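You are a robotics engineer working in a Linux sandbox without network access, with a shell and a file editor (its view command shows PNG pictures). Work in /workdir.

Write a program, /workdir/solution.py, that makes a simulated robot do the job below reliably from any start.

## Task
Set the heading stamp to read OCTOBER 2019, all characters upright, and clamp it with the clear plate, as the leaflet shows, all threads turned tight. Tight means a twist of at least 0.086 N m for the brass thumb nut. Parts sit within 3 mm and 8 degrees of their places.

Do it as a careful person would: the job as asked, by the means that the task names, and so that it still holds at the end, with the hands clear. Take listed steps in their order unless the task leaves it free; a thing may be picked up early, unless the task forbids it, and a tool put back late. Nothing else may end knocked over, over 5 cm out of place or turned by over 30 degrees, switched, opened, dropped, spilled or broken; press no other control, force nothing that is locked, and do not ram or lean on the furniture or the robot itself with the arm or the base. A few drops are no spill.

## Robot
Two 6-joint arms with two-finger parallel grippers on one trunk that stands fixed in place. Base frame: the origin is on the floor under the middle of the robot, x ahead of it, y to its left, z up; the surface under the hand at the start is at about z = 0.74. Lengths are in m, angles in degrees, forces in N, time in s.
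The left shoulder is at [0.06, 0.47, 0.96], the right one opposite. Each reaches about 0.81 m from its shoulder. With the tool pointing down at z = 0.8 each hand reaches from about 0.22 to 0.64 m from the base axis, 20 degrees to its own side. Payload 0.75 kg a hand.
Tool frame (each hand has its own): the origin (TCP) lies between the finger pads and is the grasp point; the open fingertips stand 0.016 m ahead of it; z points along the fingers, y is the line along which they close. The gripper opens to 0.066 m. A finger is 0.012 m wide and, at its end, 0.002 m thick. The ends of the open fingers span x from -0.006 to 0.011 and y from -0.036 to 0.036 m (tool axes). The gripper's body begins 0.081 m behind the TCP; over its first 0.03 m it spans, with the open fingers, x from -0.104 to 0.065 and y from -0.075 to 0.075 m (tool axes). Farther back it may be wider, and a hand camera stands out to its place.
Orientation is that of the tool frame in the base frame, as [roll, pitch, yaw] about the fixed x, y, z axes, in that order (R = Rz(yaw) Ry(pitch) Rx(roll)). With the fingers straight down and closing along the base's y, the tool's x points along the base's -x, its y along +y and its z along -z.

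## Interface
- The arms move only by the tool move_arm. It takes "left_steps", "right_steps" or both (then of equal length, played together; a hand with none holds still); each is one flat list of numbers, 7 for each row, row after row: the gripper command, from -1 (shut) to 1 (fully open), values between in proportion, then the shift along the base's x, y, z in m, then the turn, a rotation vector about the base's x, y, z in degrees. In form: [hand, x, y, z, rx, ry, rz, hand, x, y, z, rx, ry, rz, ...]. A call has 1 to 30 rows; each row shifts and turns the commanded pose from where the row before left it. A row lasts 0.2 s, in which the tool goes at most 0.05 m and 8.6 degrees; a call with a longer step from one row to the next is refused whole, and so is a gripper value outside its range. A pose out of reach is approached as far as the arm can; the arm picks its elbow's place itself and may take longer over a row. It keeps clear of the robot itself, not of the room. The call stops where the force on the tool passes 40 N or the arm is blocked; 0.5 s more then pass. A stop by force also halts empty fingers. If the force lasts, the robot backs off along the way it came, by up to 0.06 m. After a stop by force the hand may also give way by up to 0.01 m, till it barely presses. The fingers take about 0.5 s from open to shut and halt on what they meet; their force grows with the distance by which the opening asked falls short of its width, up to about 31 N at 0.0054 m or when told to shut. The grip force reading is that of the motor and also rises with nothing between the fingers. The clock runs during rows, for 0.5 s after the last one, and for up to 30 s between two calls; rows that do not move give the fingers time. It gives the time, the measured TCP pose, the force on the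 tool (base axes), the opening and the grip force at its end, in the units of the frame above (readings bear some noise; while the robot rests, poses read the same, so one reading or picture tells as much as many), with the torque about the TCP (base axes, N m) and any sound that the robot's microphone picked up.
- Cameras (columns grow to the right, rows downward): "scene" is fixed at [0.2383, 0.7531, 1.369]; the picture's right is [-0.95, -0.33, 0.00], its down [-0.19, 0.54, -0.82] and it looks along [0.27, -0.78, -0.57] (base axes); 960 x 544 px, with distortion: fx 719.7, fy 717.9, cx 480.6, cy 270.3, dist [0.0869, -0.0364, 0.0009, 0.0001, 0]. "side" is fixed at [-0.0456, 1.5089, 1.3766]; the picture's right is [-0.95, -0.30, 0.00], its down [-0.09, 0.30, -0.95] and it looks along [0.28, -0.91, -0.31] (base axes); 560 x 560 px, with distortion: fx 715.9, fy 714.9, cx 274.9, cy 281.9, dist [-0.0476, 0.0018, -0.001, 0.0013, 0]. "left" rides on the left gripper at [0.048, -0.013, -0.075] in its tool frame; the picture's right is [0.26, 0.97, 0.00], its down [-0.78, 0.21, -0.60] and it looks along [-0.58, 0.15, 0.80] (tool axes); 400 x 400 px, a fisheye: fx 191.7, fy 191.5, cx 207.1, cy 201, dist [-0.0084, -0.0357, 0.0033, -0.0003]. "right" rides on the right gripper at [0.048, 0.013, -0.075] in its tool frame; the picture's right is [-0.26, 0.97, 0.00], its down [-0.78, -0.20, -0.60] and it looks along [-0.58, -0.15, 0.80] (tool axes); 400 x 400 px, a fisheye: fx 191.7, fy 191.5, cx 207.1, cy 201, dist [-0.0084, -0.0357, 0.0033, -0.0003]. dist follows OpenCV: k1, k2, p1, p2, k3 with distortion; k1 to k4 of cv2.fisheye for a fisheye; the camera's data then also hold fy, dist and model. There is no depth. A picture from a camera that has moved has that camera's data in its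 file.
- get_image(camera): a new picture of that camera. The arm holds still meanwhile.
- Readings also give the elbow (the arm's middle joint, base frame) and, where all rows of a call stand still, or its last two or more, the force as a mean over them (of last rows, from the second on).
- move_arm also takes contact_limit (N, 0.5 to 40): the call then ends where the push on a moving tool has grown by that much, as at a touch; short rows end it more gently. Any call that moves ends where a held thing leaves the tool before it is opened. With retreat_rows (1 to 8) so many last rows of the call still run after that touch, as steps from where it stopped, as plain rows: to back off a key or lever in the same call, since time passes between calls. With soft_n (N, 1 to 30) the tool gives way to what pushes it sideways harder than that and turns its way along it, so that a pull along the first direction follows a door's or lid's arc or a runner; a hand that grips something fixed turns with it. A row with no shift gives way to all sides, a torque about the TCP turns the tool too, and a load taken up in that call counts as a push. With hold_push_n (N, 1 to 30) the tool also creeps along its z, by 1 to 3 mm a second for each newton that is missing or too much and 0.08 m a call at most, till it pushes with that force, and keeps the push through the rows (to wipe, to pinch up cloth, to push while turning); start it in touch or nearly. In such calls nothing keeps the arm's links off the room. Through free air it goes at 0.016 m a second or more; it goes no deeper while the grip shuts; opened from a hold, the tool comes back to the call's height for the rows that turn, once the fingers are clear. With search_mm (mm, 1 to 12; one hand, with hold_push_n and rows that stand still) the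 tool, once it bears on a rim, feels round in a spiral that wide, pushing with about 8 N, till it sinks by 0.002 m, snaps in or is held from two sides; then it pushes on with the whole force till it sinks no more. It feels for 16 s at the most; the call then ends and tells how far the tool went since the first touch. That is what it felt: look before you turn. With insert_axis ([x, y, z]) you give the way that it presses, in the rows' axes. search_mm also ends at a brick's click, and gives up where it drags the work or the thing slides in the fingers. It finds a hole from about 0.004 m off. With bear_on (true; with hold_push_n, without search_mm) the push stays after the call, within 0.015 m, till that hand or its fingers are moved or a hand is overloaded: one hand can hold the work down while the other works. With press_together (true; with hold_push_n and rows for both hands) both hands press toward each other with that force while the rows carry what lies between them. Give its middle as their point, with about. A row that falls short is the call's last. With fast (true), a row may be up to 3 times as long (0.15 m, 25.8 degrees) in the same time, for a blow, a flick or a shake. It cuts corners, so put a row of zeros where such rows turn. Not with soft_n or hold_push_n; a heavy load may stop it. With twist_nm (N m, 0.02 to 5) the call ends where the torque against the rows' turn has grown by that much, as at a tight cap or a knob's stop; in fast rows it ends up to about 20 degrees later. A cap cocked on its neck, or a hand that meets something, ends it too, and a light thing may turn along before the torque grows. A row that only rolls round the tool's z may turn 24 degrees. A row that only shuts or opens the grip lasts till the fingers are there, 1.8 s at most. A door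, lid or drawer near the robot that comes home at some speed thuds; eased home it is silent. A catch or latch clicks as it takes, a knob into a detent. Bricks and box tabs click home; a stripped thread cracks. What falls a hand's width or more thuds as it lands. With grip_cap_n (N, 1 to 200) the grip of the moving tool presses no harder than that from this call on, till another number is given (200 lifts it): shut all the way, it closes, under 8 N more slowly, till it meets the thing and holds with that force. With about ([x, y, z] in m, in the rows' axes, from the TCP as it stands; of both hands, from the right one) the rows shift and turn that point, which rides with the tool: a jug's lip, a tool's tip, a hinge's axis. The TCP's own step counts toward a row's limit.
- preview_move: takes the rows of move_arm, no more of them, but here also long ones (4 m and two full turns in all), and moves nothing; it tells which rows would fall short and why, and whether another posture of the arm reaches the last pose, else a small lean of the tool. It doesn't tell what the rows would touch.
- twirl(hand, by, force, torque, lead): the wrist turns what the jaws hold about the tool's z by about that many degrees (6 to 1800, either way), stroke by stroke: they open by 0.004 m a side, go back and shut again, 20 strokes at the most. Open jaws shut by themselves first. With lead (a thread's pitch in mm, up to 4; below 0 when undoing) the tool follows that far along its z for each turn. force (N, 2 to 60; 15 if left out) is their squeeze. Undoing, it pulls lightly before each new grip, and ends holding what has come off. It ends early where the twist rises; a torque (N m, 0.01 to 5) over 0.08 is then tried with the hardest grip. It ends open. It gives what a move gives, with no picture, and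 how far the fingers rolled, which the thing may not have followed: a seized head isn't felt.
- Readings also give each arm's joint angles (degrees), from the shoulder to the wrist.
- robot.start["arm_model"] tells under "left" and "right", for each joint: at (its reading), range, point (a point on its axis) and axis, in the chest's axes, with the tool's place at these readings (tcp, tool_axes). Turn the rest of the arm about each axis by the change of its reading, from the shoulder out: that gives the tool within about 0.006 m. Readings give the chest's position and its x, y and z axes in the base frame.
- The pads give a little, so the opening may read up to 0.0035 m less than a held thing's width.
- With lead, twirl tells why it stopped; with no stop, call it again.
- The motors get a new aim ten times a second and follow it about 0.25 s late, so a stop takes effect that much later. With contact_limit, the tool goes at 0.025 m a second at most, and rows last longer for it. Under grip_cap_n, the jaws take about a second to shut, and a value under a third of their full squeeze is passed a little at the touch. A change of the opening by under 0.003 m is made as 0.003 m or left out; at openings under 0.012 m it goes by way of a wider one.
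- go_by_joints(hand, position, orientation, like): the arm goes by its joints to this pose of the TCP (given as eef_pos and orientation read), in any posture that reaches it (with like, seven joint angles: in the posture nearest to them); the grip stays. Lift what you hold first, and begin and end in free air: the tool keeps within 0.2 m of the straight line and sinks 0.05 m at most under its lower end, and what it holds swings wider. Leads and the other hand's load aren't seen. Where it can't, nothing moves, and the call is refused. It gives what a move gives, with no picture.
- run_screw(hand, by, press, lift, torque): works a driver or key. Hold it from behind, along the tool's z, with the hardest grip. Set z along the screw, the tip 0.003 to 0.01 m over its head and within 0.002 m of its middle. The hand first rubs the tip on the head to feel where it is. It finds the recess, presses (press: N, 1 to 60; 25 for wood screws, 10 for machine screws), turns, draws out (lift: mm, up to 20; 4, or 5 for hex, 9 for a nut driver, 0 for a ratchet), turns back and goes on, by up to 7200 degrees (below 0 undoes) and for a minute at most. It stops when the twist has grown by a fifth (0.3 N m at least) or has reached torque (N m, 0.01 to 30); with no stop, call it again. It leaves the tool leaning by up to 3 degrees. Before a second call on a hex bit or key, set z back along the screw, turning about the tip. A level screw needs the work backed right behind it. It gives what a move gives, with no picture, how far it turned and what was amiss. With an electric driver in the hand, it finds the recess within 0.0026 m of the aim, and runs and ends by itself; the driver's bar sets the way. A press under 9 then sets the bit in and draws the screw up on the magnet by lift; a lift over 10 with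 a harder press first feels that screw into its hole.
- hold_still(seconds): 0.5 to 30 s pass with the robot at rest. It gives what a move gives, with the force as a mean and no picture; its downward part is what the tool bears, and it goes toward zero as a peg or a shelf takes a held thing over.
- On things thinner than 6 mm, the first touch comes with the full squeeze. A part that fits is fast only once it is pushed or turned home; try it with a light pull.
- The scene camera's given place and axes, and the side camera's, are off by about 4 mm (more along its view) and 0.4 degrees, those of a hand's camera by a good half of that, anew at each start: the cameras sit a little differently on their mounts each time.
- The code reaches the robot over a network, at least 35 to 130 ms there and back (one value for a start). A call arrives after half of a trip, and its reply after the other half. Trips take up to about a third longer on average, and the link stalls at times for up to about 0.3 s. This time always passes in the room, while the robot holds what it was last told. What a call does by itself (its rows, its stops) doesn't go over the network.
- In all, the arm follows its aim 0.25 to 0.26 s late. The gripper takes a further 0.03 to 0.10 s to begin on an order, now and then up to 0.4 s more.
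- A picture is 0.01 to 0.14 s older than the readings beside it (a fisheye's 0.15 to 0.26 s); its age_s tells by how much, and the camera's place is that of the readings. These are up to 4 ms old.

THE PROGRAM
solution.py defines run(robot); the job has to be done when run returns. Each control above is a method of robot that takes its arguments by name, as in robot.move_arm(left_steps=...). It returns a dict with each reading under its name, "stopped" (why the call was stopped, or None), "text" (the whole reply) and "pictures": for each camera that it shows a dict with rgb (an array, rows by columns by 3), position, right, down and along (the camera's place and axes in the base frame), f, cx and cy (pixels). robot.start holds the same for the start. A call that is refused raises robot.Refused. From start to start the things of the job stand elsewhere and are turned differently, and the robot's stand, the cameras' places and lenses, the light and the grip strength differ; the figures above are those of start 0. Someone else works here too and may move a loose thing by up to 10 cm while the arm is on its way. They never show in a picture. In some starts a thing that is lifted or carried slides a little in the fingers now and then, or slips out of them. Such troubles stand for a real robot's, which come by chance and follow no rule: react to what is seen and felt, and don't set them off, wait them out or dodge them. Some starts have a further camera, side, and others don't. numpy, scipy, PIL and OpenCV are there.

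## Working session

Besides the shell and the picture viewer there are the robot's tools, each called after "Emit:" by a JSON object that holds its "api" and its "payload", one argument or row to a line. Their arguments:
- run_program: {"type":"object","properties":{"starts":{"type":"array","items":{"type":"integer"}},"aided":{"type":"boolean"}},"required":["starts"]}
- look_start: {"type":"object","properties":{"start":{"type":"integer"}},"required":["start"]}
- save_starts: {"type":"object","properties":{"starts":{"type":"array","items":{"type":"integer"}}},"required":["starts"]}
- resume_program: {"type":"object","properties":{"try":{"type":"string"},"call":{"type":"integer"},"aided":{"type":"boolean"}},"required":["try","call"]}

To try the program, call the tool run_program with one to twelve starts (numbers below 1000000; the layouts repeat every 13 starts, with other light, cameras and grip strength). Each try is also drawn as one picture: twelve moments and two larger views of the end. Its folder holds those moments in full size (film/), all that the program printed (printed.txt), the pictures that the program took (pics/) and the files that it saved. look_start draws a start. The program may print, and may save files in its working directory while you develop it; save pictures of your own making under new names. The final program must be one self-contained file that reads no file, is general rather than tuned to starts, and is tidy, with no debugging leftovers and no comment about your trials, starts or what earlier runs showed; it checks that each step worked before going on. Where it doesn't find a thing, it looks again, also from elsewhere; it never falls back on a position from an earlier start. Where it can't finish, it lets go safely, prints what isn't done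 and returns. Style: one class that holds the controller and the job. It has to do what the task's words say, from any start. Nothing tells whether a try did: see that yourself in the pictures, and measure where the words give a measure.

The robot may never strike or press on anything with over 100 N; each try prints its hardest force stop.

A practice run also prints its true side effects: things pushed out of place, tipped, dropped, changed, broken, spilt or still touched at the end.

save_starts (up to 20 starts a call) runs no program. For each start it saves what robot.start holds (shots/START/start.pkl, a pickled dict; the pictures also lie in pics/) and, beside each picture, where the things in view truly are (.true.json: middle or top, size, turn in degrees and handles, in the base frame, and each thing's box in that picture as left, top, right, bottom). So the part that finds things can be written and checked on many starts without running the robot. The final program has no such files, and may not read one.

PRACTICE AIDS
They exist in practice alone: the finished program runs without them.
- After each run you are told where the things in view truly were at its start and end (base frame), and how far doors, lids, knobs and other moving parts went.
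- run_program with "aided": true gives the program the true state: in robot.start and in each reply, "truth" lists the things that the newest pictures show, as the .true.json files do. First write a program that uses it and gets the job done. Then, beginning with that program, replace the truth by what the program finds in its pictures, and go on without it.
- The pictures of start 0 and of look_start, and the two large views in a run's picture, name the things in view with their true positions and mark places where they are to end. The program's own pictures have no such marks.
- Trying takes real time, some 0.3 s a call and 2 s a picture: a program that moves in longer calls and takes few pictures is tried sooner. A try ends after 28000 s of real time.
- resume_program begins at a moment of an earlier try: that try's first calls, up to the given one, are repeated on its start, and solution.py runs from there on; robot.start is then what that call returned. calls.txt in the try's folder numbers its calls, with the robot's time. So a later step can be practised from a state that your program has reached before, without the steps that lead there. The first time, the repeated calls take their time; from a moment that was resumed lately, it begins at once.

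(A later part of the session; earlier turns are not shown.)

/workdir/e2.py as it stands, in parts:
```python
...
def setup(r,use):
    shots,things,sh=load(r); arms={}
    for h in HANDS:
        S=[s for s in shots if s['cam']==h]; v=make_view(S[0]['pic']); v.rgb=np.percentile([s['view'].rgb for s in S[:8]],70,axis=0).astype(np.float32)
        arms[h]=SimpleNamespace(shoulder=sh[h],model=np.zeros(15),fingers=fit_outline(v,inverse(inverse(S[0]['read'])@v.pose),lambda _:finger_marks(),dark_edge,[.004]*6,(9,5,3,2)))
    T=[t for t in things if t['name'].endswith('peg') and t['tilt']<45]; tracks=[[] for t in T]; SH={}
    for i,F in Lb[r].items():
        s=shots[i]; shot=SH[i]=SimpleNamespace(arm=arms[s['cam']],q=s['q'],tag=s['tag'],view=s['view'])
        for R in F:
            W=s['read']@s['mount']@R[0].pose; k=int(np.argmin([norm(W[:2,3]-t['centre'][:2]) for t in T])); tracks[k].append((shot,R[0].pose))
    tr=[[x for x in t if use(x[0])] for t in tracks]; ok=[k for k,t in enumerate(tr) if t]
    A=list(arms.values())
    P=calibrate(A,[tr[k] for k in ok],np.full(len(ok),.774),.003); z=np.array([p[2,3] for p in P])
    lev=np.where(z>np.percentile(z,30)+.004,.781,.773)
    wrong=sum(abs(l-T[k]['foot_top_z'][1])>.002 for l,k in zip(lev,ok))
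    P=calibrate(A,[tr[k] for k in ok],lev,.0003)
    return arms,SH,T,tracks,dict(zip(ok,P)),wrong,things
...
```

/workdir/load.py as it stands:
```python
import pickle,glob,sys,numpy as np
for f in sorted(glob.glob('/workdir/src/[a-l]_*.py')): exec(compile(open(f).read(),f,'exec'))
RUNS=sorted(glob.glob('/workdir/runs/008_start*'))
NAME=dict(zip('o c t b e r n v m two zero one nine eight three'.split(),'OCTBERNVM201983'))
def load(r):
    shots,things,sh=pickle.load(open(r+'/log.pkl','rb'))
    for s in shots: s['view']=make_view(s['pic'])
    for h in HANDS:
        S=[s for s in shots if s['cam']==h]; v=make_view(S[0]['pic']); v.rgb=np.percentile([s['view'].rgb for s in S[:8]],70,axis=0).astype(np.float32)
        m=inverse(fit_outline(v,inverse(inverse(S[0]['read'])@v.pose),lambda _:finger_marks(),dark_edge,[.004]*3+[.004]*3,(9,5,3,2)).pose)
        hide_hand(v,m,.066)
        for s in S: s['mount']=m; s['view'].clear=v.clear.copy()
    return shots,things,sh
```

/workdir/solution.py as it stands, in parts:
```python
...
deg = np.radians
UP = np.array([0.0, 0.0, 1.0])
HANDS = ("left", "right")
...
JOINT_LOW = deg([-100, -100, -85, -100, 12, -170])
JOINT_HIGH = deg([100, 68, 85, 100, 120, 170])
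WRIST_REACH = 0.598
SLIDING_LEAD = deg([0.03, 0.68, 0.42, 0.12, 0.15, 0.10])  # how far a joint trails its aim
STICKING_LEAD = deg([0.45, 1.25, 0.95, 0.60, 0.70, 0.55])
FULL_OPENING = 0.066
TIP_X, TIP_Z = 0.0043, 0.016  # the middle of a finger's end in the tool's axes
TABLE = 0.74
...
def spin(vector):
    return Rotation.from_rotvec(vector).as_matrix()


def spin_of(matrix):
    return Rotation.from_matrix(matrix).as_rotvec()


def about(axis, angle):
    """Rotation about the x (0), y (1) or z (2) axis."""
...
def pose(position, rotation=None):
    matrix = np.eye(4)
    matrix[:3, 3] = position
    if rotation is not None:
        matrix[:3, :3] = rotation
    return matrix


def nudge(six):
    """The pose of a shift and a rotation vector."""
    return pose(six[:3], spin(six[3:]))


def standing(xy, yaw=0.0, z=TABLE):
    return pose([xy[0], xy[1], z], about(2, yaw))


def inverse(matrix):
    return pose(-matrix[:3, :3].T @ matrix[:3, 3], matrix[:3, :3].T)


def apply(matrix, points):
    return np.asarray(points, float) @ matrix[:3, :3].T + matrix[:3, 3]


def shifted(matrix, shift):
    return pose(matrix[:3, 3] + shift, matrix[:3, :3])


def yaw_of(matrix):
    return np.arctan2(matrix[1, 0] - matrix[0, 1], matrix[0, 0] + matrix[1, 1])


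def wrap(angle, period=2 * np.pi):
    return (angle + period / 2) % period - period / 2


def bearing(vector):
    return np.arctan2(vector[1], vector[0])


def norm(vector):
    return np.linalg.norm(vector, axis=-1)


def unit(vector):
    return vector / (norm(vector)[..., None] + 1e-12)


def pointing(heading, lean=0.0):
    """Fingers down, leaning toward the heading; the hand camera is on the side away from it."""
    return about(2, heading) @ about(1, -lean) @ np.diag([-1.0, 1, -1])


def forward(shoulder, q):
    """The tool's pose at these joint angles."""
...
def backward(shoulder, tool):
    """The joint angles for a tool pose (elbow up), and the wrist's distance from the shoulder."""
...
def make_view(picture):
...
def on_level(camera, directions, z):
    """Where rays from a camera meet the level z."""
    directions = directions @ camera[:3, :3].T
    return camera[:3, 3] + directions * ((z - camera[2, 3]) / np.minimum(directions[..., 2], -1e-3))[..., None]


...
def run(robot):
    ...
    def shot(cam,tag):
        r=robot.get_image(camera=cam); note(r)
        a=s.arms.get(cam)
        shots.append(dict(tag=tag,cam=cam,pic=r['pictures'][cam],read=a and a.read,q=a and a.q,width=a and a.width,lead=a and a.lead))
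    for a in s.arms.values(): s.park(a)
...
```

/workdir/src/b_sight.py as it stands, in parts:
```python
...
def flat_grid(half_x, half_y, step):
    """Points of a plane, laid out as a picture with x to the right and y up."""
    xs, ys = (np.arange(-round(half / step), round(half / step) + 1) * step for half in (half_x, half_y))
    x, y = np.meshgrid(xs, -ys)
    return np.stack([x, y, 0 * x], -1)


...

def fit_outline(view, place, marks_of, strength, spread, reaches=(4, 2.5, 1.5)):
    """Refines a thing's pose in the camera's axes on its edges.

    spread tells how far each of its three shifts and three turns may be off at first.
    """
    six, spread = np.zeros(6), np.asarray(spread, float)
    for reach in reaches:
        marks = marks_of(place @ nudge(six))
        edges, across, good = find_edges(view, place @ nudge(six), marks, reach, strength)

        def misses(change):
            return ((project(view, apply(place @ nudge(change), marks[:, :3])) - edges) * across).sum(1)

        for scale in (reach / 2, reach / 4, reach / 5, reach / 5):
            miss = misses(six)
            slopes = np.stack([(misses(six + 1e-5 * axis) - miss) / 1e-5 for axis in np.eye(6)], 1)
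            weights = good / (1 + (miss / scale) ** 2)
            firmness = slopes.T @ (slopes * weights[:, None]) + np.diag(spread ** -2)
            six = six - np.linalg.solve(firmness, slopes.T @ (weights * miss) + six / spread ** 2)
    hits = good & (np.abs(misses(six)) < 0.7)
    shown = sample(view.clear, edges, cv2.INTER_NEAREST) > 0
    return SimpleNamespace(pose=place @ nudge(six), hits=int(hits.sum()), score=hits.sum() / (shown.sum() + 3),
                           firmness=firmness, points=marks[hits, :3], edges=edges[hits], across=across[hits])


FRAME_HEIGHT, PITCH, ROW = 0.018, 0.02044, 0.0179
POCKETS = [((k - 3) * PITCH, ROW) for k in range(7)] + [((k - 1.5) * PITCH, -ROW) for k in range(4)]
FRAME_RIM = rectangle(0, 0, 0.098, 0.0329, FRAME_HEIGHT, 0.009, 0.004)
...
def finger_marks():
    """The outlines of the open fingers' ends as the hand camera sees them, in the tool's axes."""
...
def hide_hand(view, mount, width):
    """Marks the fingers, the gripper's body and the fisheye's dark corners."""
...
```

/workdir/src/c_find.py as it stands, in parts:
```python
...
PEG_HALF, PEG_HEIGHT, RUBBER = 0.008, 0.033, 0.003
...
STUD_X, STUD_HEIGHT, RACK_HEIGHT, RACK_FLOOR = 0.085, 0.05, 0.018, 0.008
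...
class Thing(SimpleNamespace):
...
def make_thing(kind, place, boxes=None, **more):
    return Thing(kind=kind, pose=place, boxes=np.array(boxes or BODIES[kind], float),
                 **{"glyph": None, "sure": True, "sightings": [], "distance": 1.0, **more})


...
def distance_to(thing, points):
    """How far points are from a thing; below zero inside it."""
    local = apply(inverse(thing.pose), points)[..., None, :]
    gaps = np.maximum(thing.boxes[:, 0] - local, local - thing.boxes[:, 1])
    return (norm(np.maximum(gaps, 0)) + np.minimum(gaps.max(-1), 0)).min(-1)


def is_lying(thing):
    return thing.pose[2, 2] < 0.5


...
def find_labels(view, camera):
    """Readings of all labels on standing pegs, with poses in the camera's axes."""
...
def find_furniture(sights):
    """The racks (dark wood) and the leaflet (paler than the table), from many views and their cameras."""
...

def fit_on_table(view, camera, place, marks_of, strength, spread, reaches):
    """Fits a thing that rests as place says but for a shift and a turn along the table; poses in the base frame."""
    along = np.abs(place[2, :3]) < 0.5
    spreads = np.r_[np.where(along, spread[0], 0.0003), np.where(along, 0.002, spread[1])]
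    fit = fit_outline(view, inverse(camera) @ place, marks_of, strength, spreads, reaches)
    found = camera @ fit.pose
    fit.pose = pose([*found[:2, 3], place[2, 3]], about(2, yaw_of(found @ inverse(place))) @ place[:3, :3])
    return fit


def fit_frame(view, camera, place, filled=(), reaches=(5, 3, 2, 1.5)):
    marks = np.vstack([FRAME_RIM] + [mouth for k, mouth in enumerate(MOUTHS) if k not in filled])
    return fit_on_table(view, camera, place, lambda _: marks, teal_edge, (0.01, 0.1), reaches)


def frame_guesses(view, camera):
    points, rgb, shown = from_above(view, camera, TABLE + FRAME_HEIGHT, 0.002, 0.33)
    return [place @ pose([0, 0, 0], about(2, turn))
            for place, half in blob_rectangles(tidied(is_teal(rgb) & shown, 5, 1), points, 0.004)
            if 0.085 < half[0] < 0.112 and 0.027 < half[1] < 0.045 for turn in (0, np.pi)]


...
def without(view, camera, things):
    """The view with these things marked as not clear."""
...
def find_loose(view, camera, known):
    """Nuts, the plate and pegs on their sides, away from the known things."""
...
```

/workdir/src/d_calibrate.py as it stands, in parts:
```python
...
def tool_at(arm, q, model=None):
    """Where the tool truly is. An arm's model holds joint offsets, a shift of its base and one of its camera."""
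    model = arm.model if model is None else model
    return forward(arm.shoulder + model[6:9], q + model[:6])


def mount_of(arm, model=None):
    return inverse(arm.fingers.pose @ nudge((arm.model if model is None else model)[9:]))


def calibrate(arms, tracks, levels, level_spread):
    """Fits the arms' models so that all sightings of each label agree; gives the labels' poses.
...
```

```bash
cd /workdir; cat > src/e_hand.py <<'E'


# ---------------------------------------------------------------- the hand and its grips

CAMERA_AT = np.array([0.048, 0.0, -0.075])
PAD = np.array([0.003, 0.0, 0.011])  # the point between the pads where things are held


def box_points(box, step):
    """Points on the faces of a box."""
    axes = [np.linspace(low, high, int((high - low) / step) + 2) for low, high in np.transpose(box)]
    points = np.stack(np.meshgrid(*axes), -1).reshape(-1, 3)
    return points[np.any((points == box[0]) | (points == box[1]), 1)]


HAND_BODY = np.vstack([box_points(np.array(box), 0.016) for box in (
    ((-0.035, -0.078, -0.115), (0.035, 0.078, -0.055)), ((0.03, -0.04, -0.11), (0.068, 0.04, -0.072)),
    ((-0.128, -0.035, -0.14), (-0.03, 0.035, -0.088)), ((-0.045, -0.045, -0.24), (0.045, 0.045, -0.14)))])


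def hand_points(opening):
    back, across, out, side = np.meshgrid(np.r_[0:0.03:0.004, 0.035:0.07:0.008], np.linspace(0, 1, 4), (0, 1), (-1, 1))
    x = TIP_X - 0.0051 - 0.33 * back + across * (0.0102 + 0.54 * back)
    fingers = np.stack([x, side * (opening / 2 + out * (0.002 + 0.41 * back)), TIP_Z - back], -1)
    return np.vstack([fingers.reshape(-1, 3), HAND_BODY])


def grip_at(point, heading, lean, pad=PAD):
    """The tool's pose in a thing's axes when the pads hold it at this point."""
    axes = pointing(heading, lean)
    return pose(point - axes @ pad, axes)


def final_grips(kind):
    """The grips from straight above in which a thing is mounted."""
    if kind == "nut":
        return [grip_at(-0.006 * UP, heading, 0, PAD * [0.2, 1, 1]) for heading in deg(np.arange(0, 360, 30))]
    if kind == "plate":
        return [grip_at(-0.011 * UP, heading, 0) for heading in (np.pi / 2, -np.pi / 2)]
    return [grip_at(-0.006 * UP, heading, 0) for heading in (0, np.pi)]


def carrying_grips(thing):
    """Grips, upright or leaning, in which a thing can be brought to another place on the table."""
    leans = deg(np.arange(-30, 56, 5))
    if thing.kind == "frame":
        return [grip_at([0, -0.0117, FRAME_HEIGHT - 0.002], heading, lean) for heading in (0, np.pi) for lean in leans[2:11]]
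    if is_lying(thing):
        return [grip_at([-0.0015, 0, -0.013], heading, deg(lean))
                for heading, lean in ((0, 55), (0, 50), (0, 45), (0, 90), (0, 105), (0, 120), (0, 75),
                                      (np.pi, -35), (np.pi, -40), (np.pi, -90), (np.pi, -75), (np.pi, -60), (np.pi, -45))]
    headings = deg(np.arange(0, 360, 90 if thing.kind == "peg" else 30))
    depth = {"peg": 0.011, "nut": 0.006, "plate": 0.009}[thing.kind]
    return [grip_at(-depth * UP, heading, lean) for heading in headings for lean in leans]


def lean_of(tool):
    return np.arccos(np.clip(-tool[2, 2], -1, 1))


def drawn_back(tool, distance):
    return tool @ pose([0, 0, -distance])
E
cat > src/m_motion.py <<'E'


# ---------------------------------------------------------------- the robot at work

WORDS = "OCTOBER2019"
NEAR_EDGE = 0.195  # nothing is set down nearer to the robot
SAFE_LEVEL = TABLE + STUD_HEIGHT + 0.012
GRIP_WIDTHS = {"peg": 0.016, "nut": 0.018, "plate": 0.016, "frame": 0.0425}
RUN_UP = deg([0.8, 2.5, -1.5, -2, -2, 2])  # joint travel before an exact stop


class Setback(Exception):
    """A step has not worked."""


class StampSetter:
    """Drives the two arms and does the job."""

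    def __init__(self, robot):
        self.robot, self.reply = robot, None
        self.stand = make_thing("stand", np.eye(4), [((-0.3, -0.7, 0), (0.165, 0.7, 0.84))])
        self.things, self.frame = [], None
        self.arms = [SimpleNamespace(
            name=hand, shoulder=robot.start["arm_model"][hand]["point"][1] + np.round(robot.start["chest position"], 3),
            model=np.zeros(len(MODEL_SPREAD)), fingers=None, lead=np.zeros(6), opening=FULL_OPENING,
            held=None, grip=None, parked=False) for hand in HANDS]
        self.take_readings(robot.start)

    # ------------------------------------------------------------ moving

    def take_readings(self, reply):
        for arm in self.arms:
            axes = Rotation.from_euler("xyz", reply[arm.name + "_orientation"], degrees=True).as_matrix()
            arm.q = backward(arm.shoulder, pose(reply[arm.name + "_eef_pos"], axes))[0]
            arm.width = reply[arm.name + "_gripper_width"]
        self.reply = reply
        return reply

    @staticmethod
    def tool(arm):
        return tool_at(arm, arm.q)

    @staticmethod
    def joints_for(arm, tool):
        return backward(arm.shoulder + arm.model[6:9], tool)[0] - arm.model[:6]

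    @staticmethod
    def reaches(arm, tool, spare=0.0):
        q, distance = backward(arm.shoulder + arm.model[6:9], tool)
        return distance < WRIST_REACH - spare and np.all(q > JOINT_LOW) and np.all(q < JOINT_HIGH)

    def clearance(self, tools, points, but=()):
        """How near points that ride on the tool come to the things around; below zero if they meet the table."""
        points = np.vstack([apply(tool, points) for tool in tools])
        if points[:, 2].min() < TABLE:
            return points[:, 2].min() - TABLE
        low = points[points[:, 2] < SAFE_LEVEL + 0.02]
        gaps = [0.03]
        for thing in self.things + [self.stand]:
            near = points if thing.kind in ("leaflet", "stand") else low[norm(low[:, :2] - thing.pose[:2, 3]) < 0.15]
            if len(near) and thing not in but:
                gaps.append(distance_to(thing, near).min())
        return min(gaps)

    @staticmethod
    def load_points(arm):
        """The hand and what it holds, in the tool's axes."""
        if arm.held is None:
            return hand_points(arm.opening)
        held = np.vstack([box_points(box, 0.02) for box in arm.held.boxes])
        return np.vstack([hand_points(arm.width), apply(inverse(arm.grip), held)])

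    def follow(self, arm, path, stride=0.045, rest=0, **options):
        """Runs through joint readings; each joint is aimed ahead by what its friction swallows."""
        aim, anchor, lead = arm.q + arm.lead, arm.q.copy(), arm.lead.copy()
        run, rows = np.zeros(6), []
        grip = float(np.clip(2 * arm.opening / FULL_OPENING - 1, -1, 1))
        for q in path:
            step = q - anchor
            moves, sign = np.abs(step) > deg(0.07), np.sign(step)
            lead = np.where(moves, sign * np.clip(sign * lead, SLIDING_LEAD, STICKING_LEAD), lead)
            run = np.where(moves, np.where(run * step > 0, run, 0) + step, run)
            anchor = np.where(moves, q, anchor)
            before, after = forward(arm.shoulder, aim), forward(arm.shoulder, q + lead)
            shift, turn = after[:3, 3] - before[:3, 3], spin_of(after[:3, :3] @ before[:3, :3].T)
            count = int(max(norm(shift) / stride, norm(turn) / deg(8.4))) + 1
            rows += [[grip, *(shift / count), *np.degrees(turn / count)]] * count
            aim = q + lead
        rows += [[grip] + [0.0] * 6] * rest
        arm.parked = False
        for first in range(0, len(rows), 30):
            steps = [float(value) for row in rows[first:first + 30] for value in row]
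            if self.take_readings(self.robot.move_arm(**{arm.name + "_steps": steps}, **options))["stopped"]:
                arm.lead = np.zeros(6)
                raise Setback(f"the {arm.name} arm has stopped: {self.reply['stopped']}")
        arm.lead = np.where(np.abs(run) > deg(2.5), np.sign(run) * SLIDING_LEAD,
                            np.clip(aim - arm.q, -STICKING_LEAD, STICKING_LEAD))
        arm.aim = aim

    def line(self, arm, q_from, goal, stride):
        """Joint readings along a straight line; the wrist turns the way its joints allow."""
        q_to, start = self.joints_for(arm, goal), tool_at(arm, q_from)
        turn = max(np.abs(q_to - q_from)[3:].max(), norm(spin_of(goal[:3, :3] @ start[:3, :3].T)))
        count = int(max(norm(goal[:3, 3] - start[:3, 3]) / stride, turn / deg(7.5))) + 1
        path = []
        for share in np.arange(1, count + 1) / count:
            q = q_from + share * (q_to - q_from)
            tool = pose(start[:3, 3] + share * (goal[:3, 3] - start[:3, 3]), tool_at(arm, q)[:3, :3])
            straight = self.joints_for(arm, tool)
            path.append(straight if self.reaches(arm, tool, -0.003) and abs(straight[5] - q[5]) < 1 else q)
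        return path

    def path_through(self, arm, goals, stride=0.04, start=None):
        path = [arm.q if start is None else start]
        for goal in goals:
            path += self.line(arm, path[-1], goal, stride)
        return path[1:]

    def move(self, arm, *goals, stride=0.04, **options):
        self.follow(arm, self.path_through(arm, goals, stride), **options)

    def above(self, arm, tool, level, points):
        """A pose within reach over the tool's in which no point of the hand lies under the level."""
        tool = shifted(tool, UP * max(0, level - apply(tool, points)[:, 2].min()))
        while not self.reaches(arm, tool, -0.003) and norm(tool[:2, 3] - arm.shoulder[:2]) > 0.5:
            tool = shifted(tool, 0.002 * unit((arm.shoulder - tool[:3, 3]) * [1, 1, 0]))
        return tool

    def travel(self, arm, goal, rest=0):
        """Up, across on a way that is clear, and down; the other arm makes room first."""
        for other in self.arms:
            if other is not arm and not other.parked and not arm.parked is None:
                self.park(other)
        self.cross(arm, goal, rest)

    def cross(self, arm, goal, rest=0):
        points, routes = self.load_points(arm), []
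        for inward, rise in itertools.product((0, 0.07, 0.15), (0, 0.04, 0.1)):
            ends = [self.above(arm, tool, SAFE_LEVEL + rise, points) for tool in (self.tool(arm), goal)]
            pulled = [shifted(end, inward * unit((arm.shoulder - end[:3, 3]) * [1, 1, 0])) for end in ends if inward]
            lift = self.path_through(arm, ends[:1], 0.02)
            across = self.path_through(arm, pulled + ends[1:], start=lift[-1])
            tools = [tool_at(arm, q) for q in across]
            lowest = min(apply(tool, points)[:, 2].min() for tool in tools) - SAFE_LEVEL + 0.018
            routes.append((min(self.clearance(tools[:-1] or tools, points), lowest), lift + across))
            if routes[-1][0] > 0.01:
                break
        path = max(routes, key=lambda route: route[0])[1]
        down = self.path_through(arm, [goal], 0.02, path[-1])
        self.follow(arm, path + path[-1:] * (len(down) > 1) + down, rest=rest)

    def park(self, arm):
        self.cross(arm, pose([0.33, 0.95 * arm.shoulder[1], 0.98], pointing(0)))
        arm.parked = True

    def home_in(self, arm, goal, point, tolerance, tries=6, rest=0):
        """Comes down on a pose again and again till a point of the tool is within the tolerance of its place.

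        Joints at rest break loose in jumps, so each try takes a run-up with all of them.
        """
        q, doubt = self.joints_for(arm, goal), 0.0
        for attempt in range(tries):
            self.follow(arm, [q - RUN_UP * share for share in (1, 1, 0.6, 0.3, 0.1, 0)], rest=max(rest, 1))
            miss = apply(self.tool(arm), point) - apply(goal, point)
            print("   home", attempt, np.round(miss * 1e3, 1), np.round(np.degrees(arm.q - q), 2))
            arm.lead = np.sign(RUN_UP) * SLIDING_LEAD - doubt * (arm.q - q)
            doubt = 0.5
            if norm(miss[:2]) < tolerance and abs(miss[2]) < 2.5 * tolerance:
                return True
        return False

    def set_opening(self, arm, opening, **options):
        arm.opening = opening
        grip = float(np.clip(2 * opening / FULL_OPENING - 1, -1, 1))
        self.take_readings(self.robot.move_arm(**{arm.name + "_steps": [grip] + [0.0] * 6}, **options))
E
cat > src/n_world.py <<'E'

    # ------------------------------------------------------------ looking

    def look_pose(self, arm, target, distance, turns=(0, 0.9, -0.9, 2.5, -2.5)):
        """A tool pose from which the hand camera looks down on the target, clear of the fingers."""
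        options, points = [], self.load_points(arm)
        for lean, turn in itertools.product(deg(np.arange(0, 56, 5)), turns):
            axes = pointing(bearing(target - arm.shoulder), lean) @ about(2, turn)
            sight = axes @ unit(np.array([-0.18, 0, 1]))
            tool = pose(target - sight * distance - axes @ CAMERA_AT, axes)
            if self.reaches(arm, tool):
                options.append((np.arccos(-sight[2]) + 0.1 * abs(turn), tool))
        for _, tool in sorted(options, key=lambda option: option[0]):
            if self.clearance([tool], points) > 0.012:
                return tool
        return None

    def nearest_arm(self, point):
        return min(self.arms, key=lambda arm: norm(arm.shoulder[:2] - point[:2]))

    def shoot(self, arm):
        view = make_view(self.robot.get_image(camera=arm.name)["pictures"][arm.name])
        if arm.fingers:
            hide_hand(view, mount_of(arm), arm.width)
        return SimpleNamespace(arm=arm, q=arm.q, view=view)

    @staticmethod
    def camera(shot):
        return tool_at(shot.arm, shot.q) @ mount_of(shot.arm)

    def sweep(self, offset=0.0):
        """Pictures of the whole table."""
        shots = []
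        for arm, ys in zip(self.arms, ((0.33, 0.18, 0.03), (-0.47, -0.32, -0.17, -0.02))):
            for row, y in enumerate(ys):
                for x in (0.3, 0.42, 0.54, 0.65)[::1 - 2 * (row % 2)]:
                    turn = 0.45 * (len(shots) % 3 - 1)
                    tool = self.look_pose(arm, np.array([x - offset / 2, y + offset, TABLE + 0.03]), 0.19, [turn])
                    if tool is not None:
                        self.travel(arm, tool, rest=3)
                        shots.append(self.shoot(arm))
        return shots

    def fit_fingers(self, shots):
        """Finds where each camera sits on its hand from the open fingers, which stay put in all its pictures."""
        for arm in self.arms:
            own = [shot for shot in shots if shot.arm is arm]
            view = SimpleNamespace(**vars(own[0].view))
            view.rgb = np.float32(np.percentile([shot.view.rgb for shot in own], 70, axis=0))
            told = inverse(view.pose) @ forward(arm.shoulder, own[0].q)
            arm.fingers = fit_outline(view, told, finger_marks(), dark_edge, [0.004] * 6, (9, 5, 3, 2))
            for shot in own:
                hide_hand(shot.view, mount_of(arm), FULL_OPENING)

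    def survey(self):
        """Finds all things and, from the labels, how the arms differ from their readings."""
        shots = self.sweep()
        self.fit_fingers(shots)
        labels = [(shot, readings) for shot in shots for readings in find_labels(shot.view, self.camera(shot))]
        labels.sort(key=lambda label: norm(label[1][0].pose[:3, 3]))
        for shot, readings in labels:
            self.note_label(shot, readings, 0.04)
        self.recalibrate(0.003)
        self.things = find_furniture([(shot.view, self.camera(shot)) for shot in shots])
        for shot, readings in labels:
            self.note_label(shot, readings)
        self.recalibrate()
        self.find_frame(shots)
        for shot in shots:
            self.note_loose(shot)

    def recalibrate(self, level_spread=0.0003):
        pegs = [peg for peg in self.things if peg.sightings and self.pocket_of(peg) is None]
        tracks = self.old_tracks + [(peg.pose[2, 3], peg.sightings) for peg in pegs]
        if tracks:
            places = calibrate(self.arms, [[(shot, readings[0].pose) for shot, readings in track] for _, track in tracks],
                               np.array([level for level, _ in tracks]), level_spread)
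            for peg, place in zip(pegs, places[len(self.old_tracks):]):
                peg.pose[:2, 3] = place[:2, 3]

    def forget(self, thing):
        """Takes a thing out of the picture of the table; what was seen of it still serves the calibration."""
        if len(thing.sightings) > 1 and self.pocket_of(thing) is None:
            self.old_tracks.append((thing.pose[2, 3], thing.sightings))
        thing.sightings = []
        self.things = [other for other in self.things if other is not thing]

    def note_label(self, shot, readings, same_glyph_within=0.012):
        camera, label = self.camera(shot), readings[0]
        seen = camera @ label.pose
        racked = any(distance_to(rack, [*seen[:2, 3], TABLE + 0.01]) < 0 for rack in self.things if rack.kind == "rack")
        level = TABLE + PEG_HEIGHT + RACK_FLOOR * racked
        place = standing(on_level(camera, label.pose[:3, 3], level), yaw_of(seen), level)
        near = [(gap, peg) for peg in self.things if peg.glyph and (gap := norm(peg.pose[:2, 3] - place[:2, 3]))
                < (same_glyph_within if peg.glyph == label.glyph else 0.012)]
        gap, peg = min(near, key=lambda item: item[0]) if near else (0, None)
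        distance = norm(label.pose[:3, 3])
        if peg is None:
            peg = make_thing("peg", place, votes={})
        elif distance < 0.16 and same_glyph_within < 0.02 and (
                gap > 0.004 or abs(wrap(yaw_of(place) - yaw_of(peg.pose), np.pi / 2)) > deg(8)):
            self.forget(peg)
            peg = make_thing("peg", place, votes={})
        if peg not in self.things:
            self.things.append(peg)
        peg.sightings = peg.sightings + [(shot, readings)]
        self.vote(peg, camera, readings, place if distance < max(0.16, peg.distance) else peg.pose)
        peg.distance, peg.shot = min(distance, peg.distance), shot

    @staticmethod
    def vote(peg, camera, readings, place):
        """Adds a picture's say on a peg's glyph and on which way is up; votes count quarter turns from its pose."""
        def quarters(yaw):
            return round((yaw - yaw_of(peg.pose)) / (np.pi / 2)) % 4

        weight = (0.15 / norm(readings[0].pose[:3, 3])) ** 5
        for key, score in {(reading.glyph, quarters(yaw_of(camera @ reading.pose))): reading.score
                           for reading in readings[::-1]}.items():
            peg.votes[key] = peg.votes.get(key, 0) + weight * max(0, score - readings[0].score + 0.1)
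        peg.glyph, turn = max(peg.votes, key=peg.votes.get)
        peg.votes = {(glyph, (quarter - turn) % 4): vote for (glyph, quarter), vote in peg.votes.items()}
        peg.pose = place @ pose([0, 0, 0], about(2, (turn - quarters(yaw_of(place))) * np.pi / 2))

    def note_loose(self, shot):
        camera = self.camera(shot)
        known = [thing for thing in self.things if thing.glyph or thing.kind in ("rack", "leaflet", "frame")]
        for found in find_loose(shot.view, camera, known):
            found.distance, found.shot = norm(found.pose[:3, 3] - camera[:3, 3]) + 0.1 * (not found.sure), shot
            same = [thing for thing in self.things if thing.kind == found.kind and not thing.glyph
                    and norm(middle_of(thing) - middle_of(found)) < 0.014]
            if not same:
                self.things.append(found)
            elif found.distance < max(0.18, same[0].distance):
                vars(same[0]).update(vars(found))
            else:
                same[0].shot = shot

    def look(self, arm):
        shot = self.shoot(arm)
        for readings in find_labels(shot.view, self.camera(shot)):
            self.note_label(shot, readings)
        self.note_loose(shot)
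        return shot

    def look_at(self, arm, point, distance=0.14, turns=(0, 0.9, -0.9, 2.5, -2.5)):
        for farther in (0, 0.03, 0.06):
            tool = self.look_pose(arm, point, distance + farther, turns)
            if tool is not None:
                arm.opening = FULL_OPENING if arm.held is None else 0.0
                self.travel(arm, tool, rest=3)
                return self.look(arm)
        return None

    def confirm(self, thing):
        """Takes a close look at a thing, if need be from several sides; forgets it if it is not there."""
        point = middle_of(thing) if is_lying(thing) else thing.pose[:3, 3]
        for turns in ((0, 0.9, -0.9, 2.5, -2.5), (1.6, 2.6), (-1.6, -2.6)):
            shot = self.look_at(self.nearest_arm(point), point, turns=turns)
            if thing not in self.things:
                return False
            if shot and thing.shot is shot and thing.sure:
                return True
        self.forget(thing)
        self.lost_at = point
        return False

    # ------------------------------------------------------------ the frame

    def pocket_pose(self, k):
        return self.frame.pose @ pose([*POCKETS[k], PEG_HEIGHT])

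    def pocket_of(self, thing):
        if self.frame is None or not thing.glyph:
            return None
        gaps = norm(apply(inverse(self.frame.pose), thing.pose[:3, 3])[:2] - POCKETS)
        return int(np.argmin(gaps)) if gaps.min() < 0.007 else None

    def is_set(self, peg):
        k = self.pocket_of(peg)
        return k is not None and peg.glyph == WORDS[k] and abs(wrap(yaw_of(peg.pose) - yaw_of(self.frame.pose))) < deg(10)

    def riders(self):
        """The things that move along with the frame."""
        return [thing for thing in self.things if thing is not self.frame and thing.kind in ("peg", "plate", "nut")
                and np.all(np.abs(apply(inverse(self.frame.pose), thing.pose[:3, 3])[:2]) < [0.098, 0.033])]

    def frame_fits(self, shot, guesses):
        """Fits of the frame to a picture, the best first."""
        camera, arm = self.camera(shot), shot.arm
        held = [make_thing(arm.held.kind, self.tool(arm) @ inverse(arm.grip))] if arm.held else []
        pegs = [thing for thing in self.things if thing.glyph]
        view = without(shot.view, camera, pegs + [thing for thing in held if thing.kind != "plate"])
        fits = [fit_frame(view, camera, guess @ pose([shift, 0, 0])) for guess in guesses for shift in (0, -PITCH, PITCH)]
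        return sorted((fit for fit in fits if fit.hits > 50 and fit.score > 0.5), key=lambda fit: -fit.hits * fit.score)

    def put_frame(self, place):
        if self.frame is None:
            self.frame = make_thing("frame", place)
            self.things.append(self.frame)
        for thing in self.riders():
            thing.pose = place @ inverse(self.frame.pose) @ thing.pose
        self.frame.pose = place

    def find_frame(self, shots):
        fits = [fit for shot in shots for fit in self.frame_fits(shot, frame_guesses(shot.view, self.camera(shot)))[:1]]
        if fits:
            self.put_frame(max(fits, key=lambda fit: fit.hits * fit.score).pose)
        return bool(fits)

    def check_frame(self, shot):
        """Corrects the frame's pose from a picture; tells whether it shows there."""
        fits = self.frame_fits(shot, [self.frame.pose])
        if fits:
            print("   frame", fits[0].hits, round(fits[0].score, 2), np.round((inverse(self.frame.pose) @ fits[0].pose)[:2, 3] * 1e3, 1),
                  round(np.degrees(wrap(yaw_of(fits[0].pose) - yaw_of(self.frame.pose))), 2))
            self.put_frame(fits[0].pose)
        return bool(fits)

    def relocate_frame(self, arm):
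        """Looks for the frame from above, near where it was and then all over the table."""
        for distance, turns in ((0.2, (0, 0.9, -0.9)), (0.26, (1.6, -1.6)), (0.3, (0, 0.9, -0.9))):
            tool = self.look_pose(arm, self.frame.pose[:3, 3], distance, turns)
            if tool is not None:
                self.travel(arm, tool, rest=3)
                shot = self.shoot(arm)
                if self.find_frame([shot]) or self.check_frame(shot):
                    return
        raise Setback("the frame is not where it was")
E
cat > src/o_skills.py <<'E'

    # ------------------------------------------------------------ planning

    def room_for(self, arm, thing, place, grip, but=()):
        """How clear the open hand keeps of other things on its way to this grip, or None if it can't get there."""
        tool = place @ grip
        way = [drawn_back(tool, distance) for distance in (0, 0.015, 0.05)]
        if lean_of(tool) > deg(58) or not (self.reaches(arm, tool) and self.reaches(arm, way[-1], -0.003)):
            return None
        gap = self.clearance(way, hand_points(GRIP_WIDTHS[thing.kind] + 0.01), (thing, *but))
        return gap if gap > -0.0015 else None

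    def ways_to_take(self, thing, grips):
        """(cost, arm, grip) of each way to take a thing, the best first."""
        ways = []
        for arm, grip in itertools.product(self.arms, grips):
            gap = self.room_for(arm, thing, thing.pose, grip)
            if gap is not None:
                roll = abs(self.joints_for(arm, thing.pose @ grip)[5])
                ways.append((lean_of(thing.pose @ grip) + 150 * max(0, 0.006 - gap) + 0.02 * roll, arm, grip))
        return sorted(ways, key=lambda way: way[0])

    def free_spots(self, thing, near):
        """Places on the table with room all round for a thing, those nearest to a point first."""
        spots = flat_grid(0.16, 0.36, 0.02).reshape(-1, 3) + [0.38, 0, TABLE + 0.005]
        others = [other for other in self.things if other is not thing]
        room = np.min([distance_to(other, spots) for other in others] + [spots[:, 0] - NEAR_EDGE + 0.015], 0)
        spots = spots[room > (0.045 if thing.kind == "plate" else 0.035)]
        return spots[np.argsort(norm(spots[:, :2] - near[:2]))]

    def can_mount(self, arm, place, grip, goals):
        return any(self.reaches(arm, goal @ grip, 0.002) for goal in goals) and self.reaches(arm, place @ grip, 0.004)

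    def stopover(self, thing, goals):
        """An arm, a grip and a place on the table from which a thing can go on to its goal."""
        def upright(spot, yaw):
            return standing(spot, yaw, TABLE - thing.boxes[0, 0, 2])

        def mountable(place):
            return any(self.can_mount(arm, place, grip, goals) for arm in self.arms for grip in final_grips(thing.kind))

        def can_stand_up(place):
            return any(lean_of(grip) < deg(58) and self.room_for(arm, thing, place, grip) and self.reaches(arm, place @ grip, 0.04)
                       for arm in self.arms for grip in grips)

        grips = carrying_grips(thing)
        ways, spots = self.ways_to_take(thing, grips), self.free_spots(thing, goals[0][:3, 3])
        body = np.vstack([box_points(box, 0.02) for box in thing.boxes])
        for put, useful in [(upright, mountable)] + [(lying, can_stand_up)] * is_lying(thing):
            for _, arm, grip in [way for way in ways if lean_of(put(spots[0], 0) @ way[2]) < deg(58)][:6]:
                for spot, yaw in itertools.product(spots[:80], deg(np.arange(0, 360, 30))):
                    place = put(spot, yaw)
                    if (self.reaches(arm, place @ grip, 0.01) and abs(self.joints_for(arm, place @ grip)[3]) < 0.7
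                            and useful(place) and (self.room_for(arm, thing, place, grip) or 0) > 0.008
                            and self.clearance([shifted(place, 0.001 * UP)], body, [thing]) > 0.012
                            and apply(place, body)[:, 0].min() > NEAR_EDGE):
                        return arm, grip, place
        raise Setback(f"no way to take the {thing.kind} is free")

    # ------------------------------------------------------------ taking and setting down

    def take(self, arm, thing, grip):
        """Looks at a thing once more from just above, and grips it."""
        planned, hover = thing.pose.copy(), drawn_back(thing.pose @ grip, 0.05)
        arm.opening = FULL_OPENING
        self.travel(arm, hover, rest=3)
        if thing.kind == "frame":
            if not self.check_frame(self.shoot(arm)):
                self.relocate_frame(arm)
        elif lean_of(hover) < deg(22):
            shot = self.look(arm)
            if thing.shot is not shot:
                thing.distance = 1.0
                raise Setback(f"the {thing.kind} doesn't show where it was")
        turn = wrap(yaw_of(thing.pose @ inverse(planned)), np.pi if thing.kind == "plate" else 2 * np.pi)
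        if norm(thing.pose[:3, 3] - planned[:3, 3]) > 0.008 or abs(turn) > deg(10) or thing not in self.things:
            raise Setback(f"the {thing.kind} has moved")
        thing.pose = pose(thing.pose[:3, 3], about(2, turn) @ planned[:3, :3])
        tool, width = thing.pose @ grip, GRIP_WIDTHS[thing.kind]
        spare = 0.008 if thing.kind == "frame" else float(np.clip(
            2 * self.room_for_or(arm, thing, grip) + 0.004, 0.009, 0.016))
        self.set_opening(arm, width + spare)
        self.descend(arm, tool, 0.001 if thing.kind == "frame" else 0.0015)
        self.set_opening(arm, 0.0)
        print("   took", thing.kind, thing.glyph, "width", arm.width, "lean", round(np.degrees(lean_of(tool))))
        if not width - 0.005 < arm.width < width + 0.002:
            self.set_opening(arm, width + spare)
            self.move(arm, drawn_back(self.tool(arm), 0.04), stride=0.01)
            thing.distance = 1.0
            raise Setback(f"the fingers have missed the {thing.kind}")
        self.forget(thing)
        arm.held, arm.grip = thing, self.squeezed(thing, grip, inverse(thing.pose) @ self.tool(arm))

    def room_for_or(self, arm, thing, grip):
        return self.room_for(arm, thing, thing.pose, grip) or 0.0

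    @staticmethod
    def squeezed(thing, planned, reached):
        """The grip once the pads have centred a thing and laid its faces to theirs."""
        off = inverse(planned) @ reached
        turn = spin_of(off[:3, :3]) * [0, 1, thing.kind == "plate"]
        return planned @ pose(PAD + (apply(off, PAD) - PAD) * [1, 0, 1], spin(turn)) @ pose(-PAD)

    def descend(self, arm, tool, tolerance):
        """Goes in along the fingers from an exact stop just before the thing."""
        self.home_in(arm, drawn_back(tool, 0.014), PAD, tolerance, 4)
        self.move(arm, tool, stride=0.005)
        print("   descended", np.round((apply(self.tool(arm), PAD) - apply(tool, PAD)) * 1e3, 1))

    def release(self, arm, place, spare=0.012):
        thing, arm.held = arm.held, None
        thing.pose, thing.distance = place, 1.0
        self.things.append(thing)
        self.set_opening(arm, GRIP_WIDTHS[thing.kind] + spare)
        self.move(arm, drawn_back(self.tool(arm), 0.03), stride=0.008)

    def set_down(self, arm, place):
        tool = place @ arm.grip
        self.travel(arm, shifted(tool, 0.012 * UP))
        self.move(arm, shifted(tool, -0.001 * UP), stride=0.004)
        reached = self.tool(arm) @ inverse(arm.grip)
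        print("   set down", np.round((reached[:3, 3] - place[:3, 3]) * 1e3, 1))
        if arm.held.kind == "peg" and is_lying(arm.held) and place[2, 2] > 0.5:
            arm.held.glyph, arm.held.votes = "?", {}
        self.release(arm, pose([*reached[:2, 3], place[2, 3]], place[:3, :3]))

    def fetch(self, thing, goals):
        """Takes a thing in a grip in which it can be mounted, by way of stopovers if need be; gives the arm or None."""
        ways = [] if is_lying(thing) else self.ways_to_take(thing, final_grips(thing.kind))
        for _, arm, grip in ways:
            if any(self.reaches(arm, goal @ grip, 0.002) for goal in goals):
                self.take(arm, thing, grip)
                return arm
        if self.confirm(thing):
            arm, grip, place = self.stopover(thing, goals)
            self.take(arm, thing, grip)
            self.set_down(arm, place)
            self.confirm(thing)
        return None

    # ------------------------------------------------------------ the frame's place of work

    def work_cost(self, place):
        """How ill a place suits the frame: both arms should reach it from above, with room around it."""
        spots = apply(place, [(x, y, 0) for x in (-STUD_X, STUD_X) for y in (-ROW, ROW)])
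        reach = np.array([norm(spots[:, :2] - arm.shoulder[:2]) for arm in self.arms])
        rim = apply(place, FRAME_RIM[::3, :3] * [1, 1, 0.2])
        room = min(distance_to(thing, rim).min() for thing in self.things if thing is not self.frame)
        inside = [distance_to(make_thing("frame", place), thing.pose[:3, 3] * [1, 1, 0] + (TABLE + 0.005) * UP)
                  for thing in self.things if thing is not self.frame and thing not in self.riders()]
        if min(room, *inside) < 0.008 or rim[:, 0].min() < NEAR_EDGE or reach.max(1).min() > 0.585:
            return np.inf
        return max(0, reach.max() - 0.575) + 2 * max(0, 0.03 - room)

    def bring_frame(self):
        """Moves the frame to where both hands can work on it."""
        frame = self.frame
        if self.work_cost(frame.pose) < 0.03 or self.riders():
            return
        places = [standing((x, y), yaw) for x in np.arange(0.235, 0.45, 0.015) for y in np.arange(-0.105, 0.11, 0.015)
                  for yaw in deg(np.arange(0, 180, 22.5))]
        costs = [self.work_cost(place) for place in places]
        ways = self.ways_to_take(frame, carrying_grips(frame))
        for k in np.argsort(costs)[:60]:
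            if costs[k] > self.work_cost(frame.pose) - 0.01:
                return
            options = [(cost + 0.1 * abs(self.joints_for(arm, place @ grip)[5] - self.joints_for(arm, frame.pose @ grip)[5]), arm, grip, place)
                       for cost, arm, grip in ways[:8] for place in (places[k], places[k] @ pose([0, 0, 0], about(2, np.pi)))
                       if self.room_for(arm, frame, place, grip)]
            if options:
                _, arm, grip, place = min(options, key=lambda option: option[0])
                print("frame to", np.round(place[:2, 3], 3), round(np.degrees(yaw_of(place))), costs[k])
                self.take(arm, frame, grip)
                self.set_down(arm, place)
                self.relocate_frame(arm)
                return

    # ------------------------------------------------------------ pegs

    def insert(self, arm, k):
        def goal(height):
            return shifted(self.pocket_pose(k), height * UP) @ arm.grip

        foot = apply(inverse(arm.grip), [0, 0, -PEG_HEIGHT])
        self.travel(arm, goal(SAFE_LEVEL - TABLE), rest=3)
        if not self.check_frame(self.shoot(arm)):
            self.relocate_frame(arm)
            self.travel(arm, goal(SAFE_LEVEL - TABLE))
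        self.move(arm, goal(0.04), stride=0.015)
        for attempt in range(5):
            self.home_in(arm, goal(FRAME_HEIGHT + 0.003), foot, 0.0012, 3, rest=3)
            self.check_frame(self.shoot(arm))
            miss = apply(inverse(self.pocket_pose(k)) @ self.tool(arm), foot)
            if norm(miss[:2]) > 0.001:
                self.home_in(arm, goal(FRAME_HEIGHT + 0.002), foot, 0.001, 5)
            start = apply(inverse(self.pocket_pose(k)) @ self.tool(arm), foot)
            self.move(arm, shifted(self.tool(arm), -(start[2] + PEG_HEIGHT - 0.006) * UP), stride=0.003)
            end = apply(inverse(self.pocket_pose(k)) @ self.tool(arm), foot)
            print("   insert", np.round((start + PEG_HEIGHT * UP) * 1e3, 1), np.round((end + PEG_HEIGHT * UP) * 1e3, 1), self.reply[arm.name + "_wrist_force"])
            if end[2] + PEG_HEIGHT < FRAME_HEIGHT - 0.008:
                self.move(arm, shifted(self.tool(arm), -(end[2] + PEG_HEIGHT + 0.001) * UP), stride=0.003)
                print("   seated", np.round((apply(inverse(self.pocket_pose(k)) @ self.tool(arm), foot) + PEG_HEIGHT * UP) * 1e3, 1))
                self.release(arm, self.pocket_pose(k), 0.007)
                return
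            self.move(arm, goal(0.03), stride=0.006)
        raise Setback("the peg won't go into its pocket")

    def set_peg(self, k):
        glyph = WORDS[k]
        pegs = [peg for peg in self.things if peg.glyph and not self.is_set(peg) and any(key[0] == glyph for key in peg.votes)]
        pegs.sort(key=lambda peg: -max(vote for key, vote in peg.votes.items() if key[0] == glyph) / max(peg.votes.values()))
        if not pegs or pegs[0].glyph != glyph:
            fallen = sorted((peg for peg in self.things if peg.kind == "peg" and not peg.glyph), key=lambda peg: not peg.sure)
            doubtful = [peg for peg in pegs if peg.distance > 0.16]
            if doubtful:
                self.confirm(doubtful[0])
            elif fallen:
                self.fetch(fallen[0], [self.pocket_pose(k)])
            else:
                raise Setback(f"no peg shows {glyph}")
            return
        arm = self.fetch(pegs[0], [self.pocket_pose(k)])
        if arm:
            self.insert(arm, k)
E
cat > src/p_job.py <<'E'

    # ------------------------------------------------------------ the job

    def pocket_done(self, k):
        return any(self.pocket_of(peg) == k and self.is_set(peg) for peg in self.things)

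    def run(self):
        self.survey()
        self.report()
        self.bring_frame()
        for k in range(len(WORDS)):
            for attempt in range(6):
                if self.pocket_done(k):
                    break
                print("peg", k, WORDS[k], self.reply["time_s"])
                try:
                    self.set_peg(k)
                except Setback as setback:
                    print("SETBACK", setback)
                    if any(arm.held for arm in self.arms):
                        return
            self.recalibrate()
        for arm in self.arms:
            self.park(arm)

    def report(self):
        print(" | ".join(f"{thing.glyph or thing.kind} {thing.pose[0, 3]:.3f} {thing.pose[1, 3]:.3f} {np.degrees(yaw_of(thing.pose)):.0f}" for thing in self.things))


def run(robot):
    StampSetter(robot).run()
E
cat > src/z_dev.py <<'E'


import pickle, traceback
def run(robot):
    s = StampSetter(robot); log = []; shoot = s.shoot; calls=[0]
    for name in ('move_arm','get_image','twirl','hold_still'):
        def wrapf(f):
            def g(*a,**k):
                calls[0]+=1; return f(*a,**k)
            return g
        try: setattr(robot,name,wrapf(getattr(robot,name)))
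        except Exception: pass
    import builtins
    globals()['print']=lambda *a: builtins.print('[%d]'%calls[0],*a)
    def logged(arm):
        shot = shoot(arm)
        log.append(dict(call=calls[0], hand=arm.name, q=arm.q, view=SimpleNamespace(**{**vars(shot.view), 'rgb': np.uint8(shot.view.rgb)}), width=arm.width, grip=arm.grip,
                        held=arm.held and arm.held.kind, glyph=arm.held and arm.held.glyph, tool=s.tool(arm), mount=arm.fingers and mount_of(arm),
                        things=[(t.kind, t.glyph, t.pose.copy(), t.boxes) for t in s.things]))
        return shot
    s.shoot = logged
    try:
        s.run()
    except Exception:
        print(traceback.format_exc())
    pickle.dump(log, open('log.pkl', 'wb'))
E
python3 - <<'E'
p='/workdir/src/m_motion.py'; s=open(p).read()
s=s.replace("self.things, self.frame = [], None","self.things, self.frame, self.old_tracks, self.lost_at = [], None, [], None").replace(" and not arm.parked is None:",":")
open(p,'w').write(s)
p='/workdir/src/b_sight.py'; s=open(p).read()
s=s.replace("def fit_outline(view, place, marks_of, strength","def fit_outline(view, place, marks, strength").replace("        marks = marks_of(place @ nudge(six))\n","")
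open(p,'w').write(s)
p='/workdir/src/c_find.py'; s=open(p).read()
s=s.replace("marks_of","marks").replace("lambda _: marks","marks")
s=s.replace('''def is_lying(thing):''','''def middle_of(thing):
    return apply(thing.pose, thing.boxes[0].mean(0))


def is_lying(thing):''')
s=s.replace('"distance": 1.0, **more','"distance": 1.0, "shot": None, **more')
open(p,'w').write(s)
E
sed -i 's/lambda _:finger_marks()/finger_marks()/' load.py e2.py
cat > build.sh <<'E'
#!/bin/bash
cd /workdir; cat src/[a-e]_*.py src/[m-p]_*.py $@ > solution.py; python3 -m pyflakes solution.py 2>/dev/null; python3 -c "import ast;ast.parse(open('solution.py').read())"; wc -l solution.py
E
chmod +x build.sh; ./build.sh src/z_dev.py
```

```text
1498 solution.py
```

```bash
cd /workdir; wc -l src/*; cat > src/z_dev.py <<'E'


import pickle, traceback, builtins, base64, zlib, io
builtins.Thing = Thing; Thing.__module__ = 'builtins'
SNAP = None
class _P(pickle.Pickler):
    def persistent_id(self, o): return 1 if isinstance(o, np.ndarray) and o.size > 100000 else None
class _U(pickle.Unpickler):
    def persistent_load(self, i): return None
class _Counted:
    def __init__(s, r): s.r = r; s.n = 0; s.start = r.start; s.Refused = r.Refused
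    def __getattr__(s, name):
        def g(*a, **k):
            s.n += 1; return getattr(s.r, name)(*a, **k)
        return g
def run(robot):
    robot = _Counted(robot); log = []; snaps = {}
    if SNAP:
        s = StampSetter.__new__(StampSetter); robot.n, state = _U(io.BytesIO(zlib.decompress(base64.b64decode(SNAP)))).load()
        vars(s).update(state); s.robot = robot; s.survey = lambda: None
    else:
        s = StampSetter(robot)
    shoot = s.shoot
    globals()['print'] = lambda *a: builtins.print('[%d]' % robot.n, *a)
    def logged(arm):
        shot = shoot(arm)
        log.append(dict(call=robot.n, hand=arm.name, q=arm.q, view=SimpleNamespace(**{**vars(shot.view), 'rgb': np.uint8(shot.view.rgb)}), width=arm.width, grip=arm.grip,
                        held=arm.held and arm.held.kind, glyph=arm.held and arm.held.glyph, tool=s.tool(arm), mount=arm.fingers and mount_of(arm),
                        things=[(t.kind, t.glyph, t.pose.copy(), t.boxes) for t in s.things]))
        return shot
    s.shoot = logged
    def snap():
        f = io.BytesIO(); _P(f).dump((robot.n, {k: v for k, v in vars(s).items() if k != 'robot' and not callable(v)} | {'reply': {k: v for k, v in s.reply.items() if k != 'pictures'}}))
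        snaps[robot.n] = base64.b64encode(zlib.compress(f.getvalue())).decode()
    for name in ('bring_frame', 'set_peg', 'set_plate', 'set_nut'):
        def wrapf(f):
            def g(*a):
                snap(); return f(*a)
            return g
        if hasattr(s, name): setattr(s, name, wrapf(getattr(s, name)))
    try:
        globals().get('experiment', StampSetter.run)(s)
    except Exception:
        print(traceback.format_exc())
    snap()
    pickle.dump(log, open('log.pkl', 'wb')); pickle.dump(snaps, open('snaps.pkl', 'wb'))
E
cat > resume.sh <<'E'
#!/bin/bash
# resume.sh run_dir call [extra files]
cd /workdir; python3 - "$1" "$2" <<'P'
import pickle,sys
S=pickle.load(open('runs/'+sys.argv[1]+'/snaps.pkl','rb')); print(sorted(S))
open('/tmp/snap.py','w').write('\nSNAP = %r\n'%S[int(sys.argv[2])])
P
./build.sh src/z_dev.py /tmp/snap.py ${@:3}
E
chmod +x resume.sh; ./build.sh src/z_dev.py
```

```text
  182 src/a_base.py
  228 src/b_sight.py
  270 src/c_find.py
   72 src/d_calibrate.py
   43 src/dev_collect.py
   62 src/e_hand.py
  175 src/m_motion.py
  228 src/n_world.py
  224 src/o_skills.py
   31 src/p_job.py
   26 src/z_dev.py
 1541 total
1518 solution.py
```

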